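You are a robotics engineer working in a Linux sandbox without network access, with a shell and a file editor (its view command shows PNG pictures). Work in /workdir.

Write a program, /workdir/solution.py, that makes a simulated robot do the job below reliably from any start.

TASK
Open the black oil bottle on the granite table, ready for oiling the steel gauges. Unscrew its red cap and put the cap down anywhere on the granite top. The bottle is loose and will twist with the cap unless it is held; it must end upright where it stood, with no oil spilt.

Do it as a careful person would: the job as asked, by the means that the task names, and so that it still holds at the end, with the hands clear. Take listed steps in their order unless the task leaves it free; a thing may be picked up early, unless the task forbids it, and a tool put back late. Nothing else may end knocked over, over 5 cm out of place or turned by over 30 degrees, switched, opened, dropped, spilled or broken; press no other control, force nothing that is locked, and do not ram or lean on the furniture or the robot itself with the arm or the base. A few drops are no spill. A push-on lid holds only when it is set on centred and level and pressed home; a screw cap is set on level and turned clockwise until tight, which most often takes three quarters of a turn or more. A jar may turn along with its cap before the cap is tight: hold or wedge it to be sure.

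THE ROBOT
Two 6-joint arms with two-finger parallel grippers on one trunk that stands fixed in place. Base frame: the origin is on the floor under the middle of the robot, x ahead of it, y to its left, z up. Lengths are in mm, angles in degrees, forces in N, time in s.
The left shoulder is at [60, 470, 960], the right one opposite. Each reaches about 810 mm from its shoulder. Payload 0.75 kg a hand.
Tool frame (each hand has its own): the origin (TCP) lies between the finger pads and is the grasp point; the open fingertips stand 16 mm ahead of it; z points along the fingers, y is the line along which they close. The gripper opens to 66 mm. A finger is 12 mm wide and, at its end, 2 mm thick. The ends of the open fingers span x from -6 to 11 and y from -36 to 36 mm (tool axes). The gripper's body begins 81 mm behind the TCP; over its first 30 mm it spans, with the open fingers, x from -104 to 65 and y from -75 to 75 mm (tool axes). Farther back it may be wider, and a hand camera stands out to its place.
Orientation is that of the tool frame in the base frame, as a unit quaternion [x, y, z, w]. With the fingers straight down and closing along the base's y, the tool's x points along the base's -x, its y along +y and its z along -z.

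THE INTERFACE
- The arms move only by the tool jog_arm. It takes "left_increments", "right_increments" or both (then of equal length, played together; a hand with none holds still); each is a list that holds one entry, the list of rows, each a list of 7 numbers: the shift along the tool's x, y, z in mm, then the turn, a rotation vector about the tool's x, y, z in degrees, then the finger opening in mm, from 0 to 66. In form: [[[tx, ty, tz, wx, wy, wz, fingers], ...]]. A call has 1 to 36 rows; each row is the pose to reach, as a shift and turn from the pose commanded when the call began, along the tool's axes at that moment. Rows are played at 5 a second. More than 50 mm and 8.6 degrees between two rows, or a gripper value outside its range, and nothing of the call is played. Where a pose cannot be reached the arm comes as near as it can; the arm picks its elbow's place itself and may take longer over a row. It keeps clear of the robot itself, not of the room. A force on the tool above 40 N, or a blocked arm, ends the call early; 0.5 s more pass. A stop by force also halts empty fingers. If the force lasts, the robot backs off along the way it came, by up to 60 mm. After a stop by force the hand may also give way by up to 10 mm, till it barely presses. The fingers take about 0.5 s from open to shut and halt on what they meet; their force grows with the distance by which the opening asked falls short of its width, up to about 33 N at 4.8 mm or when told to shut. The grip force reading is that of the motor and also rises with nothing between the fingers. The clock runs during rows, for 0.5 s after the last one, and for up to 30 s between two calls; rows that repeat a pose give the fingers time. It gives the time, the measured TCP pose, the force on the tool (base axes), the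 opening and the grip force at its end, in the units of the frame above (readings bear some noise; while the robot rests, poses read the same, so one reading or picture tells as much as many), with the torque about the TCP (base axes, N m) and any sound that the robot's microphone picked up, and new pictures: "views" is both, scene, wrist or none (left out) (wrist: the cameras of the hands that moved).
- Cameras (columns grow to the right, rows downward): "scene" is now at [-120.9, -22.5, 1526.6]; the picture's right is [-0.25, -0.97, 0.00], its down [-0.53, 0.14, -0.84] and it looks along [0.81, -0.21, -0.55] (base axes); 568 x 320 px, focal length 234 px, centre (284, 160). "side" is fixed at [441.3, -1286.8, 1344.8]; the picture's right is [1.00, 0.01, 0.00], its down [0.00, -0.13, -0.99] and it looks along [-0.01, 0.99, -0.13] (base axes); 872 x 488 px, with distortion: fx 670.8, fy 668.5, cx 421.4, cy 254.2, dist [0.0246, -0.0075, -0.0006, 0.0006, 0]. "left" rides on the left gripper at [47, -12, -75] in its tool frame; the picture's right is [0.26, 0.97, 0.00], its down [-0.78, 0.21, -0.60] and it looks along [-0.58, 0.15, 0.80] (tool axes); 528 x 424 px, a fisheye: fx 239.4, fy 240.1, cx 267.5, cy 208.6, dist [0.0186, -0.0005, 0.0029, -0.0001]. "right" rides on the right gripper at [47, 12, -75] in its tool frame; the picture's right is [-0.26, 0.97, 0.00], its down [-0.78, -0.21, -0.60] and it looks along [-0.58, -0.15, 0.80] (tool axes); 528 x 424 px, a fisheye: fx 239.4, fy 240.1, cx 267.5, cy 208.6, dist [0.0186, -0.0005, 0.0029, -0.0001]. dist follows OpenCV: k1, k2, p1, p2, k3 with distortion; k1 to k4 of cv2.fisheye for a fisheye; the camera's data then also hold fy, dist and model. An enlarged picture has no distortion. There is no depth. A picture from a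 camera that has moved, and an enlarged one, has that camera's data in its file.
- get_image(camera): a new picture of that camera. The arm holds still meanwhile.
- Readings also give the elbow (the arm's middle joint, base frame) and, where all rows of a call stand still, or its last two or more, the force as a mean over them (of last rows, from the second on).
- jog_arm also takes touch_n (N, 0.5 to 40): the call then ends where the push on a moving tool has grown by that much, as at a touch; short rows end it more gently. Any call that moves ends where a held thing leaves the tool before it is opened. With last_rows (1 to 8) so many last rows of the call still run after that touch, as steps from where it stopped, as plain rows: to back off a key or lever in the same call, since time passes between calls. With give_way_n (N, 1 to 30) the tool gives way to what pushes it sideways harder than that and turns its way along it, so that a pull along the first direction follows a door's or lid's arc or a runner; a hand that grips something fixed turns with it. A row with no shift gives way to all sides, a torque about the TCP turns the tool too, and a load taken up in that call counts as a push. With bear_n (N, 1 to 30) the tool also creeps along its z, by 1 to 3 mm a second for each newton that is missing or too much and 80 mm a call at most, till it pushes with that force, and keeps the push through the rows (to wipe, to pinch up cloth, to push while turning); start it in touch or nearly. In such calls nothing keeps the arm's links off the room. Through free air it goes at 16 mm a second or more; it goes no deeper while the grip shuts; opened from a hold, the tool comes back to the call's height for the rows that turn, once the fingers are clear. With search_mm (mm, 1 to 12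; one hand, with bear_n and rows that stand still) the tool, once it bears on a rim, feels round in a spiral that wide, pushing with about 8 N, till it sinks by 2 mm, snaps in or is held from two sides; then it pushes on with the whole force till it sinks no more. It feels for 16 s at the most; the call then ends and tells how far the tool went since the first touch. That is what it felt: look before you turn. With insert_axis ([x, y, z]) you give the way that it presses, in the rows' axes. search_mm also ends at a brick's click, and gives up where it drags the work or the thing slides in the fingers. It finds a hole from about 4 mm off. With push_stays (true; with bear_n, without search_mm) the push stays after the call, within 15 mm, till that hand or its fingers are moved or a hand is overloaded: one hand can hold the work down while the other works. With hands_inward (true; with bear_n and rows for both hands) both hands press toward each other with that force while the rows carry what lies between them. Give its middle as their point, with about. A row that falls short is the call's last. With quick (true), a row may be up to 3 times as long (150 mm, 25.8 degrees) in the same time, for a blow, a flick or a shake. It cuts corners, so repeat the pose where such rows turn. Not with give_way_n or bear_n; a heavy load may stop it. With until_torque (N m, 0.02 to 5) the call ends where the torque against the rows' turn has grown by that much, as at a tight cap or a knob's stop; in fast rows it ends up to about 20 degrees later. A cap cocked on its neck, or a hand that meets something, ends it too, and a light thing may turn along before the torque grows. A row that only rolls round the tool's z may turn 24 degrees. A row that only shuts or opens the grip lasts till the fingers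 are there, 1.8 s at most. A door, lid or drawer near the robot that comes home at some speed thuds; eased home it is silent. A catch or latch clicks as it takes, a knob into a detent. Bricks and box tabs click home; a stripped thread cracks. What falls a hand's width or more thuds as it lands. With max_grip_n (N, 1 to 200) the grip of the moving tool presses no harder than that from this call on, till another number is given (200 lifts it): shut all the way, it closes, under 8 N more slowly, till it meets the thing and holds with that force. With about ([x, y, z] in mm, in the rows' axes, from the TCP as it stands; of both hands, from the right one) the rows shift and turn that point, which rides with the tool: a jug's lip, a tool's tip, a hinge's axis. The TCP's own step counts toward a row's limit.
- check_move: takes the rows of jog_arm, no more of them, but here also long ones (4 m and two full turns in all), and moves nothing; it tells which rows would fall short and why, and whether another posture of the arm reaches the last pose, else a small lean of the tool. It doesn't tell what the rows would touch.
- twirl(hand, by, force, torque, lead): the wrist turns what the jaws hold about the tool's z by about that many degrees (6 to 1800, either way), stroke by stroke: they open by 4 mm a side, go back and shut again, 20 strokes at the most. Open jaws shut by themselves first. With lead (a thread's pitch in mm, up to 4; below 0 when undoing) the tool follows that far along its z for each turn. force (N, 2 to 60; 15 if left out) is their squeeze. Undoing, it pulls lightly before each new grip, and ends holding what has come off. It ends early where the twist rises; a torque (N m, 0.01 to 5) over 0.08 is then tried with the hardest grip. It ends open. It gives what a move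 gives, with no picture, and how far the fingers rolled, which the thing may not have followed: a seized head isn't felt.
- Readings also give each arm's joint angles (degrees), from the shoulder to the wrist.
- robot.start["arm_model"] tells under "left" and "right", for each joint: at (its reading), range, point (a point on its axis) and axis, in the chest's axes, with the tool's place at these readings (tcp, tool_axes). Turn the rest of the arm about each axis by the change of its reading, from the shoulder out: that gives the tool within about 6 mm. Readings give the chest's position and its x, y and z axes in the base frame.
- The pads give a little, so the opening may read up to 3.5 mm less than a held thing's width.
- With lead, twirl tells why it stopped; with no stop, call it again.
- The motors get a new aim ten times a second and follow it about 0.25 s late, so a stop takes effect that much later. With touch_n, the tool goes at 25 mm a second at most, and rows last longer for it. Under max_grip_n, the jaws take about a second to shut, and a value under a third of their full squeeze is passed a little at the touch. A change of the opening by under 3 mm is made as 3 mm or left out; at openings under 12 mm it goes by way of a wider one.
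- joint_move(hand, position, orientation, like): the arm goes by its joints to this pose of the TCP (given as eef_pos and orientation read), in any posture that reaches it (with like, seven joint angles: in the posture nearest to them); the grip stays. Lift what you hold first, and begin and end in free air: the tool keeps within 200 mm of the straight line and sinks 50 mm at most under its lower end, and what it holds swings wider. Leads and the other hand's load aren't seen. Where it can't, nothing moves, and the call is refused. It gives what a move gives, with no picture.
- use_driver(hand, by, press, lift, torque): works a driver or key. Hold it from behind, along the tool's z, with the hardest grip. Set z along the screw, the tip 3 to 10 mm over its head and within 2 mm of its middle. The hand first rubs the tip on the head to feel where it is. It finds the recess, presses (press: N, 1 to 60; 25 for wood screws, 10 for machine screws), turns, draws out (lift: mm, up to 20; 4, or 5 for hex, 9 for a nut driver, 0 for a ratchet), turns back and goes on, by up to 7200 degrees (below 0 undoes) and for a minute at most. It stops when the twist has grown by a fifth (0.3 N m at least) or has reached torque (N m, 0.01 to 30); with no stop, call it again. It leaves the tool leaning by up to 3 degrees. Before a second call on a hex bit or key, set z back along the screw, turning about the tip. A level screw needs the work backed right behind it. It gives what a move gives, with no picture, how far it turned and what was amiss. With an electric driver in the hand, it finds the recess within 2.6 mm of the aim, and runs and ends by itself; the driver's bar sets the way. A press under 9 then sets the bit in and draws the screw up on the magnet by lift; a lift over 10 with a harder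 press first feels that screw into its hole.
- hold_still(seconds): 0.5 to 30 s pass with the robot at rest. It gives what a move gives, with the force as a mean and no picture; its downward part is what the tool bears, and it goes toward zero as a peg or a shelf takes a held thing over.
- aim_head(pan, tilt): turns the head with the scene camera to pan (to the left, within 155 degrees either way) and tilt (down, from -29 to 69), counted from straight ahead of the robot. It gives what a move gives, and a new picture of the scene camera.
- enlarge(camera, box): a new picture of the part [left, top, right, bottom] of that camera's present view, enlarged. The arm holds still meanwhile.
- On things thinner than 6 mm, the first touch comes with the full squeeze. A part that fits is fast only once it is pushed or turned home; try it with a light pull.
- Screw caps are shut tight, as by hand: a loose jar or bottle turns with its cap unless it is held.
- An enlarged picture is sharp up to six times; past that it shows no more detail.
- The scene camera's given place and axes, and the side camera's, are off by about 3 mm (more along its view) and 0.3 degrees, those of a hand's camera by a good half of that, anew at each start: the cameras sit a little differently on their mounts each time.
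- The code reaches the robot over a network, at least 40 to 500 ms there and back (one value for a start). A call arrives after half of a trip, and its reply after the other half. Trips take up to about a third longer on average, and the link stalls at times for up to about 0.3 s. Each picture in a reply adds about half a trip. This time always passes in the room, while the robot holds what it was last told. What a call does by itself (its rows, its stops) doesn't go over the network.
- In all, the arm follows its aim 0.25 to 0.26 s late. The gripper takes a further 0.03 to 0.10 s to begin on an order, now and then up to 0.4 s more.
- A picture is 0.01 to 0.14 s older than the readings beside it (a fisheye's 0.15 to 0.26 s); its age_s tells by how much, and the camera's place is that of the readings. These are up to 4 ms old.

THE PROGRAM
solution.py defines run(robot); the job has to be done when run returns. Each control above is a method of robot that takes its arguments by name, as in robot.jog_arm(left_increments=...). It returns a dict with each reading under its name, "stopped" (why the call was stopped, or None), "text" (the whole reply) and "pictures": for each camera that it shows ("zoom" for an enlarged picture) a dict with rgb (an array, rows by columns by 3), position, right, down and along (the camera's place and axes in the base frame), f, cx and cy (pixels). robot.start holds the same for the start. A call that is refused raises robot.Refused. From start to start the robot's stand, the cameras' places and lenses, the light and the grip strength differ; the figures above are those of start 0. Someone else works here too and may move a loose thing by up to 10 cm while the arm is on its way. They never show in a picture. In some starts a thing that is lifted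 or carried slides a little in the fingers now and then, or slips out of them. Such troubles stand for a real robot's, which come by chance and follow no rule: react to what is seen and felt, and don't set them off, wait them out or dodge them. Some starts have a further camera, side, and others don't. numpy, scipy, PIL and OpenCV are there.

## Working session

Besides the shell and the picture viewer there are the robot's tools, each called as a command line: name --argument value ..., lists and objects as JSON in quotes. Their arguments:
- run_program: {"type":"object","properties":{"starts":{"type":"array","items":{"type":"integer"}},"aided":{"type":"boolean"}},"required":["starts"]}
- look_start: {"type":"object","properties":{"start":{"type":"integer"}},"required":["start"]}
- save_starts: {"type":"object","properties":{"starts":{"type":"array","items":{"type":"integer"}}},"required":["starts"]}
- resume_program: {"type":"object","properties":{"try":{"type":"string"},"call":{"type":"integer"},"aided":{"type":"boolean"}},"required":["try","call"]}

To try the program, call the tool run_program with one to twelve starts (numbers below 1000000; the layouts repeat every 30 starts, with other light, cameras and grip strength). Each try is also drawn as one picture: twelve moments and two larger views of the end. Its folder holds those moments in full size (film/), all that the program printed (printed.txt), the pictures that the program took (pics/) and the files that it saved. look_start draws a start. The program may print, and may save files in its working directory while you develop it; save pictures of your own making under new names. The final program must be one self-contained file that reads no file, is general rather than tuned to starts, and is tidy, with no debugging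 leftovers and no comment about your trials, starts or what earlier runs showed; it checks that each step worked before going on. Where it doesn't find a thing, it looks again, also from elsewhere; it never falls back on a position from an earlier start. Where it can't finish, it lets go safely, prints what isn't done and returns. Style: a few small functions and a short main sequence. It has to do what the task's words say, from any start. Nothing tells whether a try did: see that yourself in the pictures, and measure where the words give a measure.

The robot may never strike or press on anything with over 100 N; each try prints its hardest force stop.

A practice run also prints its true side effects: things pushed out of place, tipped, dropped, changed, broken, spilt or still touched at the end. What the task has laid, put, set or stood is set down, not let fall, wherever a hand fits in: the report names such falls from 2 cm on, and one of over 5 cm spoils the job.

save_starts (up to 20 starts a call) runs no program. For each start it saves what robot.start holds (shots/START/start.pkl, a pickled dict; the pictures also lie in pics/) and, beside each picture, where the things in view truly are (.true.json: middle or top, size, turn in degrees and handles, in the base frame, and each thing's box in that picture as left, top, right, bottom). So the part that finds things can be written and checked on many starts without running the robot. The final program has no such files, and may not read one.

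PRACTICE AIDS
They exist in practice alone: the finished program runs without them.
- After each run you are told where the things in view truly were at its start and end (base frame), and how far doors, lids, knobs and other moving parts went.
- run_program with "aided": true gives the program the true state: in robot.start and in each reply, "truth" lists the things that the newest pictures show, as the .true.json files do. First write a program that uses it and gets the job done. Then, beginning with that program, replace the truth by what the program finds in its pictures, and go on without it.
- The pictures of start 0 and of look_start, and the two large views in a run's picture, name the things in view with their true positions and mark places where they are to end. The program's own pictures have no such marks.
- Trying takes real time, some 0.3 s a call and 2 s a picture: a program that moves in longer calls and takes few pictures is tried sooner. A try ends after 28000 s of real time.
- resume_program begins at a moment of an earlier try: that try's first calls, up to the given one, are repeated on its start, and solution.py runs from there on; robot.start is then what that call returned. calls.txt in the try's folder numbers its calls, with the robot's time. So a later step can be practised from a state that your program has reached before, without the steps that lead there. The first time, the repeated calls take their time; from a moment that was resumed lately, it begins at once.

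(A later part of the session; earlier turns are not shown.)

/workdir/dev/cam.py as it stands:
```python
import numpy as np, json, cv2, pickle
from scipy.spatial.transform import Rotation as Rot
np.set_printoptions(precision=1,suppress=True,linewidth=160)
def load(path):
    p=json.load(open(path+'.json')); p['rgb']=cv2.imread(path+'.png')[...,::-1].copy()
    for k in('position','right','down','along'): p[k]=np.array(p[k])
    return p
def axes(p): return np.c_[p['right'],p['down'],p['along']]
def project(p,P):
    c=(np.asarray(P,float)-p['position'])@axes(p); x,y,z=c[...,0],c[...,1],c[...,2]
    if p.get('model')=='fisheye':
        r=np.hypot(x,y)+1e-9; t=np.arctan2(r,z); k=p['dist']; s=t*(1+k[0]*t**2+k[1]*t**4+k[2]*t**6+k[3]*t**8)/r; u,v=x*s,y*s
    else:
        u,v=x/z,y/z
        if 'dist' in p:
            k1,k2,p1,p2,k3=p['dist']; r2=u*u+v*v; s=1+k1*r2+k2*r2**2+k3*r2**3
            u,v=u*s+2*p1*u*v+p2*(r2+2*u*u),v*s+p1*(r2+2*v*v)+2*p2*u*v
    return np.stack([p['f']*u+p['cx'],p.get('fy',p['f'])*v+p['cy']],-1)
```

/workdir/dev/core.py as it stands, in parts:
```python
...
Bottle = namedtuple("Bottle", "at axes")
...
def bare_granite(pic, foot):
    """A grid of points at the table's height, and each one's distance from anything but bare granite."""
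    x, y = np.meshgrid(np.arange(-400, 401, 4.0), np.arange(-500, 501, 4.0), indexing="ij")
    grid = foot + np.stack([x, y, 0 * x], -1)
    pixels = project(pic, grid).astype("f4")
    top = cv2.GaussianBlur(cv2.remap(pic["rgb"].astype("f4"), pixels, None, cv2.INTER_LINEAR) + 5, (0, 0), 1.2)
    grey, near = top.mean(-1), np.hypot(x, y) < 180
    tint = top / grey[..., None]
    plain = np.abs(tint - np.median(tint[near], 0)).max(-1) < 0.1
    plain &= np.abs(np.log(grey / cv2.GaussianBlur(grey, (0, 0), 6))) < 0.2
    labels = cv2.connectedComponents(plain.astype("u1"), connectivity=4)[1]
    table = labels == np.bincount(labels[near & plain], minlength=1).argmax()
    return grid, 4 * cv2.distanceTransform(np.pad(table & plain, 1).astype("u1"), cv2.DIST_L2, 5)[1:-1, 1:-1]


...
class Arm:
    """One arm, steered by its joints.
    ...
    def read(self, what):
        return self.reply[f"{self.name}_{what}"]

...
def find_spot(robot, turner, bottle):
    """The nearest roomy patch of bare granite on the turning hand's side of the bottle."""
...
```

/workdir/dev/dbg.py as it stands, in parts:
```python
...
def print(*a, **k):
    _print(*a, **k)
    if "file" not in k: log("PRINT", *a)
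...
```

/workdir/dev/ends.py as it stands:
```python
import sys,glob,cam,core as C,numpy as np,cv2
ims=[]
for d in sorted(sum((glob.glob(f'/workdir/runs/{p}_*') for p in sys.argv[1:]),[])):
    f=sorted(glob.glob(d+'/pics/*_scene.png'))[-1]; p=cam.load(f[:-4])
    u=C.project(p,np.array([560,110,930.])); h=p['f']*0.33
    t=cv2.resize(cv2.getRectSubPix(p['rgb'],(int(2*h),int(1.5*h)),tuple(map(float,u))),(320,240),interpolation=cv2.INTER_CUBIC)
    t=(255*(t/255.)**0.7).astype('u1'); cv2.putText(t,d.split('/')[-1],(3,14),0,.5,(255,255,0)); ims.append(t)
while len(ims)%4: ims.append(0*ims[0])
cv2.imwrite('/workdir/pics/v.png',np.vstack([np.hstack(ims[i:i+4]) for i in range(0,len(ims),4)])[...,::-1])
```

```bash
cd /workdir/dev && python ends.py 019 020 && cp ../pics/v.png ../pics/ends.png && cat > t16.py <<'EOF'
import cam, core as C, numpy as np, glob, re, pickle, cv2, sys
class R:
    def get_image(s,camera): return {'pictures':{'scene':s.pic}}
r=R(); r.start=pickle.load(open('/workdir/shots/0/start.pkl','rb')); arm=C.Arm(r,'left')
def layout(n):
    n%=30
    return (530,50) if n in (0,3,6,9) else (580,50) if n in (1,4,7,10,12) else (580,0)
res=[]
for d in sorted(glob.glob('/workdir/runs/01[189]*')+glob.glob('/workdir/runs/02*')):
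    n=int(d.split('start')[1]); f=sorted(f for f in glob.glob(d+'/pics/*_scene.png') if '/000_' not in f)[4]
    r.pic=cam.load(f[:-4]); b=C.Bottle(np.array([*layout(n),1095.]),np.eye(3))
    row=[]
    for dx in (0,8,-8):
        bb=b._replace(at=b.at+[dx,0,-0.6*dx]); g,room=C.bare_granite(r.pic,bb.at-216*C.UP)
        try:
            s=C.find_spot(r,arm,bb); i=np.unravel_index(np.linalg.norm(g-s,axis=-1).argmin(),room.shape); row.append((round(room[i]),s[:2].round()))
        except C.Unfinished: row.append((0,None))
    res.append((min(x[0] for x in row),f[14:],row))
res.sort(key=lambda x:x[0]); print([x[0] for x in res])
for x in res[:5]: print(x[1:])
EOF
python t16.py
```

```text
[0, 110, 110, 110, 110, 110, 110, 110, 110, 110, 110, 110, 110, 110, 110, 110, 110, 110, 110, 110, 110, 110, 110, 110, 110, 110, 110, 110, 110, 110, 110, 110, 110, 110, 110, 110, 110, 110, 110, 110, 111, 111, 111, 112, 112, 112, 112, 112]
('020_start540001/pics/031_scene.png', [(0, None), (110, array([596., 250.])), (112, array([572., 250.]))])
('011_start20/pics/027_scene.png', [(110, array([584., 204.])), (113, array([588., 208.])), (112, array([580., 204.]))])
('011_start35/pics/028_scene.png', [(110, array([584., 204.])), (110, array([588., 204.])), (110, array([576., 204.]))])
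('011_start36/pics/030_scene.png', [(110, array([554., 258.])), (110, array([562., 258.])), (110, array([550., 258.]))])
('011_start37/pics/033_scene.png', [(110, array([592., 250.])), (110, array([596., 250.])), (110, array([584., 250.]))])
```

View /workdir/pics/ends.png

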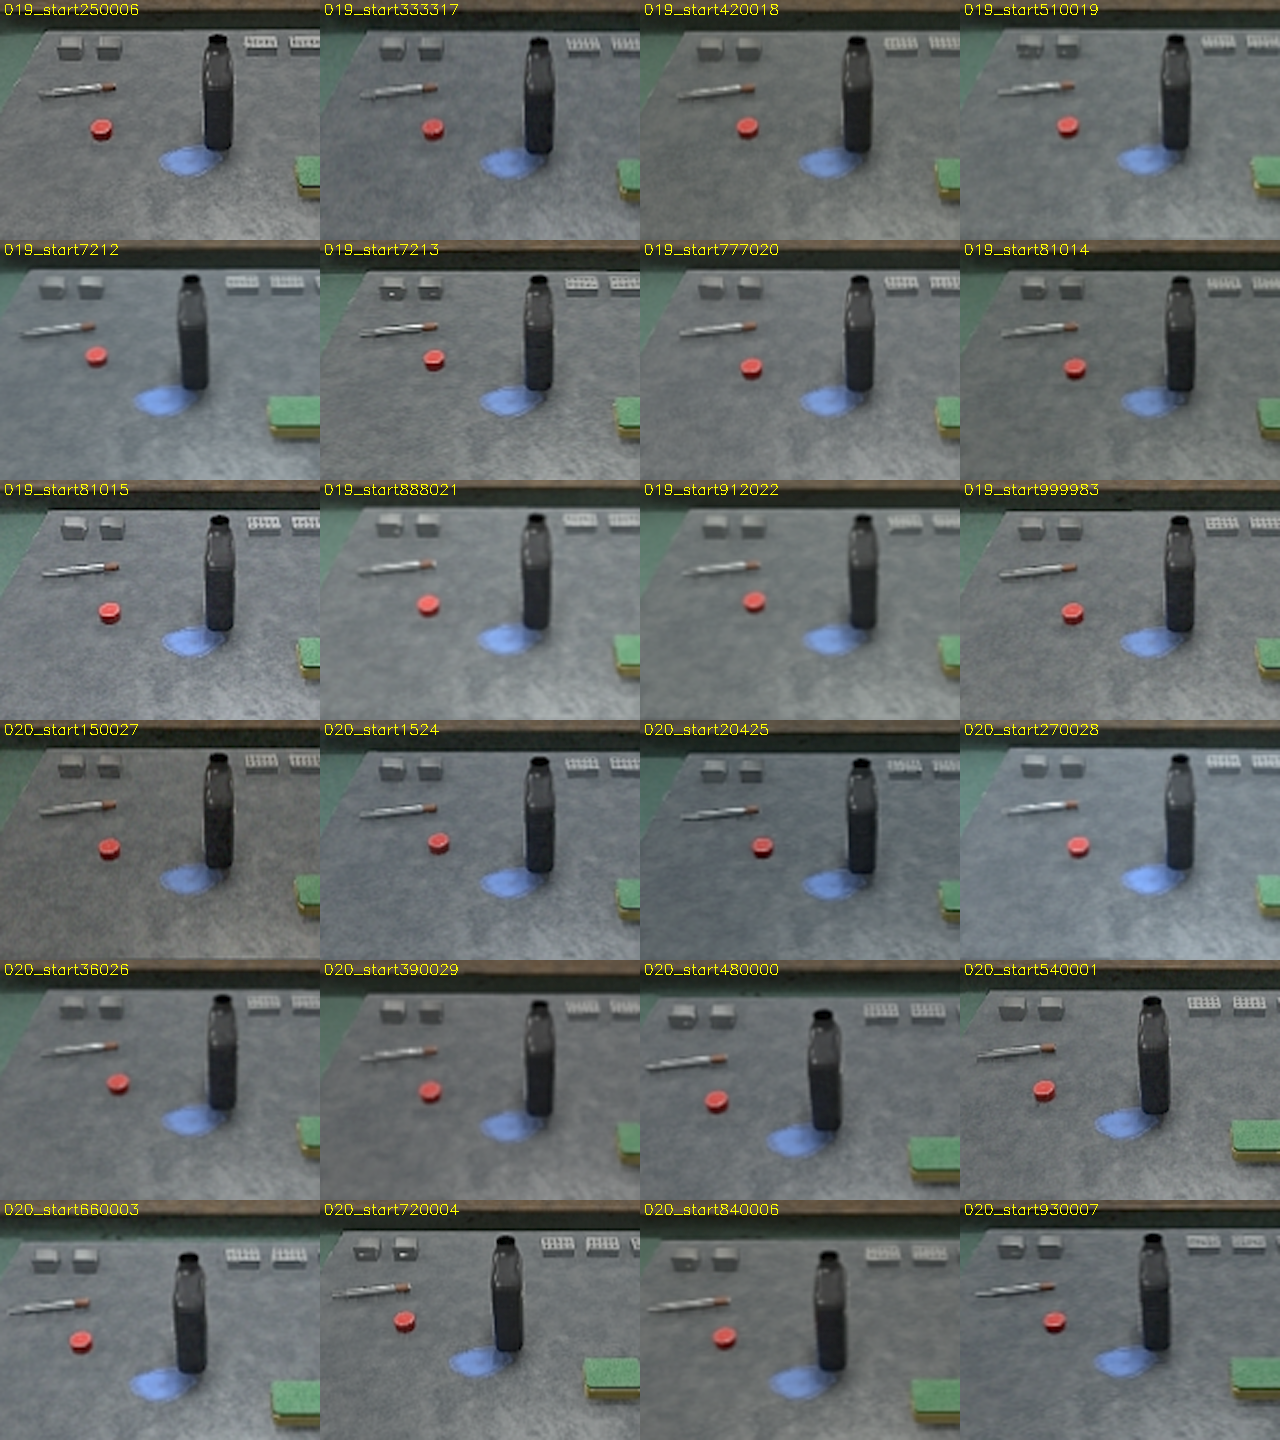

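```bash
cd /workdir/dev && cat > t17.py <<'EOF'
import cam, core as C, numpy as np, cv2
p=cam.load('/workdir/runs/020_start540001/pics/031_scene'); ims=[]
for dx in (0,8):
    foot=np.array([580.+dx,50,879-.6*dx]); g,room=C.bare_granite(p,foot)
    top=cv2.remap(p['rgb'],C.project(p,g).astype('f4'),None,cv2.INTER_LINEAR).astype('f4')*1.5
    top[room>0]+=[0,60,0]; ims.append(cv2.resize(np.clip(top,0,255).astype('u1')[::-1,::-1],None,fx=2.4,fy=2.4))
cv2.imwrite('/workdir/pics/v.png',np.hstack(ims)[...,::-1])
EOF
python t17.py
```

```text
(no output)
```

View /workdir/pics/v.png

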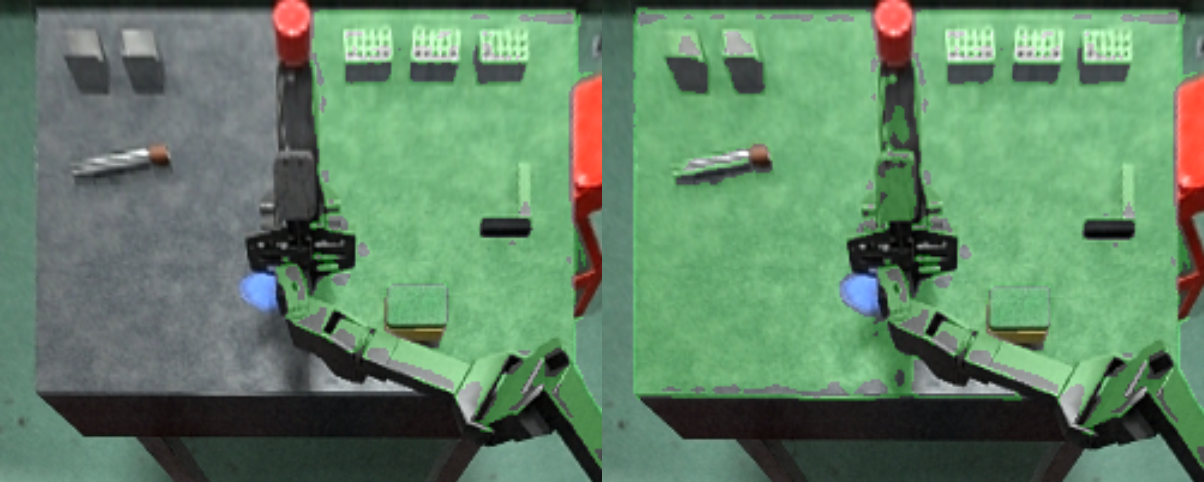

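```bash
cd /workdir/dev && cat > t18.py <<'EOF'
import cam, core as C, numpy as np, glob, pickle
class R:
    def get_image(s,camera): return {'pictures':{'scene':s.pic}}
r=R(); r.start=pickle.load(open('/workdir/shots/0/start.pkl','rb')); arm=C.Arm(r,'left')
def layout(n):
    n%=30
    return (530,50) if n in (0,3,6,9) else (580,50) if n in (1,4,7,10,12) else (580,0)
rng=np.random.default_rng(0); fails={}; S=[]
for d in sorted(glob.glob('/workdir/runs/01[189]*')+glob.glob('/workdir/runs/020*')):
    n=int(d.split('start')[1]); r.pic=cam.load(sorted(f for f in glob.glob(d+'/pics/*_scene.png') if '/000_' not in f)[4][:-4])
    for _ in range(25):
        dx=rng.uniform(-15,15); b=C.Bottle(np.array([*layout(n),1095.])+[dx,rng.uniform(-3,3),-.6*dx+rng.uniform(-3,3)],np.eye(3))
        try: S.append(C.find_spot(r,arm,b)[:2])
        except C.Unfinished: fails[n]=fails.get(n,0)+1
print('no spot:',fails,'found',len(S),'range',np.min(S,0).round(),np.max(S,0).round())
EOF
echo before; python t18.py; python - <<'EOF'
s=open('core.py').read()
a='''    table = labels == np.bincount(labels[near & plain], minlength=1).argmax()
    return grid, 4 * cv2.distanceTransform(np.pad(table & plain, 1).astype("u1"), cv2.DIST_L2, 5)[1:-1, 1:-1]
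'''
b='''    # The holding arm may cut the top in two, so every large piece beside the bottle counts.
    table = np.isin(labels, np.flatnonzero(np.bincount(labels[near & plain]) > 0.1 * near.sum()))
    return grid, 4 * cv2.distanceTransform(np.pad(table, 1).astype("u1"), cv2.DIST_L2, 5)[1:-1, 1:-1]
'''
assert s.count(a)==1; open('core.py','w').write(s.replace(a,b))
EOF
echo after; python t18.py; cp core.py ../solution.py; cp core.py core_v7.py
```

```text
before
no spot: {480000: 5, 540001: 1} found 1194 range [499. 188.] [622. 272.]
after
no spot: {} found 1200 range [499. 188.] [622. 272.]
```

```bash
cd /workdir/dev && sed 's/^ANGLES = .*/ANGLES = (-180, 180)/' test_move.py > test_move3.py && cat core.py dbg.py test_move3.py > ../solution.py
```

```text
(no output)
```

run_program --starts '[3,0,1,7,12,18,22,27]' --aided true

```text
start 3: the program ran to its end; ended at 219 s after 137 calls; force stops 0; side effects: way oil was pushed out of place; picture: runs/021_start3/film.png
truly, at the start (base frame, mm): slideway oil bottle middle [530.0, 50.0, 991.0], turned 0.0 degrees; lid middle [530.0, 50.0, 1095.0], turned 0.0 degrees; try square middle [600.0, -280.0, 884.0], turned -90.0 degrees; sponge middle [400.0, -130.0, 896.0]
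truly, at the end (base frame, mm): slideway oil bottle middle [570.0, -16.0, 991.0], turned 4.0 degrees; try square middle [600.0, -280.0, 884.0], turned -90.0 degrees; sponge middle [400.0, -130.0, 896.0]

start 0: the program ran to its end; ended at 224 s after 139 calls; force stops 0; side effects: way oil was pushed out of place; picture: runs/021_start0/film.png
truly, at the start (base frame, mm): slideway oil bottle middle [530.0, 50.0, 991.0], turned 0.0 degrees; lid middle [530.0, 50.0, 1095.0], turned 0.0 degrees; try square middle [600.0, -280.0, 884.0], turned -90.0 degrees; sponge middle [400.0, -130.0, 896.0]
truly, at the end (base frame, mm): slideway oil bottle middle [557.0, -11.0, 991.0], turned 2.0 degrees; try square middle [600.0, -280.0, 884.0], turned -90.0 degrees; sponge middle [400.0, -130.0, 896.0]

start 1: the program ran to its end; ended at 274 s after 148 calls; force stops 0; side effects: way oil was pushed out of place; picture: runs/021_start1/film.png
truly, at the start (base frame, mm): slideway oil bottle middle [580.0, 50.0, 991.0], turned 0.0 degrees; lid middle [580.0, 50.0, 1095.0], turned 0.0 degrees
truly, at the end (base frame, mm): slideway oil bottle middle [657.0, 31.0, 991.0], turned -3.0 degrees; lid middle [490.0, -312.0, 891.0], turned -93.0 degrees

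start 7: the program ran to its end; ended at 272 s after 150 calls; force stops 0; side effects: way oil was pushed out of place; picture: runs/021_start7/film.png
truly, at the start (base frame, mm): slideway oil bottle middle [580.0, 50.0, 991.0], turned 0.0 degrees
truly, at the end (base frame, mm): slideway oil bottle middle [659.0, 58.0, 991.0], turned -2.0 degrees

start 12: the program ran to its end; ended at 276 s after 144 calls; force stops 0; side effects: way oil was pushed out of place; picture: runs/021_start12/film.png
truly, at the start (base frame, mm): slideway oil bottle middle [580.0, 50.0, 991.0], turned 0.0 degrees
truly, at the end (base frame, mm): slideway oil bottle middle [555.0, -29.0, 991.0], turned 1.0 degrees

start 18: the program ran to its end; ended at 221 s after 132 calls; force stops 0; side effects: way oil was pushed out of place; picture: runs/021_start18/film.png
truly, at the start (base frame, mm): slideway oil bottle middle [580.0, 0.0, 991.0], turned 0.0 degrees; sponge middle [450.0, -180.0, 896.0]; try square middle [650.0, -330.0, 884.0], turned -90.0 degrees
truly, at the end (base frame, mm): slideway oil bottle middle [538.0, 85.0, 991.0], turned 2.0 degrees; sponge middle [450.0, -180.0, 896.0]; lid middle [570.0, 286.0, 891.0], turned -59.0 degrees; try square middle [650.0, -330.0, 884.0], turned -90.0 degrees

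start 22: the program ran to its end; ended at 274 s after 150 calls; force stops 0; side effects: way oil was pushed out of place; picture: runs/021_start22/film.png
truly, at the start (base frame, mm): slideway oil bottle middle [580.0, 0.0, 991.0], turned 0.0 degrees; sponge middle [450.0, -180.0, 896.0]; try square middle [650.0, -330.0, 884.0], turned -90.0 degrees
truly, at the end (base frame, mm): slideway oil bottle middle [665.0, 42.0, 991.0], turned -3.0 degrees; sponge middle [450.0, -180.0, 896.0]

start 27: the program ran to its end; ended at 209 s after 136 calls; force stops 0; side effects: way oil was pushed out of place; picture: runs/021_start27/film.png
truly, at the start (base frame, mm): slideway oil bottle middle [580.0, 0.0, 991.0], turned 0.0 degrees; sponge middle [450.0, -180.0, 896.0]; try square middle [650.0, -330.0, 884.0], turned -90.0 degrees
truly, at the end (base frame, mm): slideway oil bottle middle [503.0, 13.0, 991.0], turned 0.0 degrees; sponge middle [450.0, -180.0, 896.0]; try square middle [650.0, -330.0, 884.0], turned -90.0 degrees
```

```bash
cd /workdir/dev && cp core.py ../solution.py && python stats.py 021 | cut -c1-230; for d in ../runs/021_*; do echo $(grep -E "PRESLIDE|PLAN" $d/dbg.txt) $(awk '/JOB/{exit} /TRUTH/{l=$0} END{print l}' $d/dbg.txt | grep -o "('sli[^)]*)") "->" $(grep -o "('sli[^)]*)" $d/dbg.txt | tail -1); done
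```

```text
021_start0 F 32 30 elbow 44.5 50.8 dz [1.2, 1.5, 1.7, 2.0, 1.8, 15.2] | bottle tilt 1 yaw 2.0 span [30. 66.  1.] score 0.66 lid [625.0, 147.0, 891.0] tilt 0 
021_start1 F 30 33 elbow 53.1 39.4 dz [1.7, 2.5, 3.4, 2.4, 2.9, 2.0, 11.2] | bottle tilt 1 yaw 3.0 span [78. 84.  1.] score 0.81 lid [490.0, -312.0, 891.0] tilt 0 
021_start12 F 37 20 elbow 43.5 74.2 dz [-1.0, 0.9, 0.8, 0.5, 0.1, 0.1, 12.8] | bottle tilt 1 yaw 1.0 span [27. 80.  1.] score 0.84 lid [661.0, 153.0, 891.0] tilt 0 
021_start18 F 34 28 elbow 55.0 38.8 dz [2.0, 1.4, 1.6, 1.4, 0.8, 14.2] | bottle tilt 1 yaw 2.0 span [42. 85.  1.] score 0.81 lid [570.0, 286.0, 891.0] tilt 0 
021_start22 F 28 36 elbow 52.1 49.2 dz [0.0, 0.3, 1.1, 1.1, -0.1, -0.6, 13.9] | bottle tilt 1 yaw 3.0 span [87. 63.  1.] score 0.79 lid [690.0, -191.0, 891.0] tilt 0 
021_start27 F 31 21 elbow 54.8 60.6 dz [1.5, 1.1, -0.2, -0.2, 0.8, 15.1] | bottle tilt 1 yaw 1.0 span [77. 13.  1.] score 0.88 lid [593.0, 184.0, 891.0] tilt 0 
021_start3 F 36 28 elbow 41.8 53.5 dz [1.3, 2.2, 0.8, 1.4, 0.7, 14.8] | bottle tilt 1 yaw 4.0 span [41. 67.  1.] score 0.43 lid [635.0, 159.0, 891.0] tilt 0 
021_start7 F 27 31 elbow 63.1 42.9 dz [1.2, 1.6, 1.1, 0.5, 0.6, 1.0, 12.0] | bottle tilt 1 yaw 3.0 span [82. 64.  1.] score 0.77 lid [661.0, -172.0, 891.0] tilt 0 
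[4] PRESLIDE right 0.0 [ 28. -68.1 0. ] [36] PLAN hold right 0.0 [0. 0. 0.] ('sli', [560.0, -14.0, 991.0], 2.0, 0) -> ('sli', [557.0, -11.0, 991.0], 2.0, 0)
[4] PRESLIDE left -0.0 [77.8 -9.1 0. ] [37] PLAN hold left -4.0 [-60. -60. 0.] ('sli', [658.0, 34.0, 991.0], -1.0, 0) -> ('sli', [657.0, 31.0, 991.0], -3.0, 0)
[4] PRESLIDE left -0.0 [-30.9 -77.8 0. ] [36] PLAN hold right 0.0 [0. 0. 0.] ('sli', [553.0, -27.0, 991.0], 1.0, 0) -> ('sli', [555.0, -29.0, 991.0], 1.0, 0)
[4] PRESLIDE left -0.0 [-36.1 87. 0. ] [35] PLAN hold right 8.0 [0. 0. 0.] ('sli', [538.0, 85.0, 991.0], -2.0, 0) -> ('sli', [538.0, 85.0, 991.0], 2.0, 0)
[4] PRESLIDE left -0.0 [89.2 44.1 0. ] [40] PLAN hold left -0.0 [-80. -60. 0.] ('sli', [667.0, 46.0, 991.0], -2.0, 0) -> ('sli', [665.0, 42.0, 991.0], -3.0, 0)
[4] PRESLIDE right 0.0 [-74.4 12.6 0. ] [36] PLAN hold right 0.0 [0. 0. 0.] ('sli', [505.0, 11.0, 991.0], -1.0, 0) -> ('sli', [503.0, 13.0, 991.0], 0.0, 0)
[4] PRESLIDE right 0.0 [ 44.1 -66.9 0. ] [39] PLAN hold right 0.0 [0. 0. 0.] ('sli', [569.0, -16.0, 991.0], 3.0, 0) -> ('sli', [570.0, -16.0, 991.0], 4.0, 0)
[4] PRESLIDE left -0.0 [80.7 16.1 0. ] [37] PLAN hold left -0.0 [-80. -60. 0.] ('sli', [658.0, 61.0, 991.0], -1.0, 0) -> ('sli', [659.0, 58.0, 991.0], -2.0, 0)
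```

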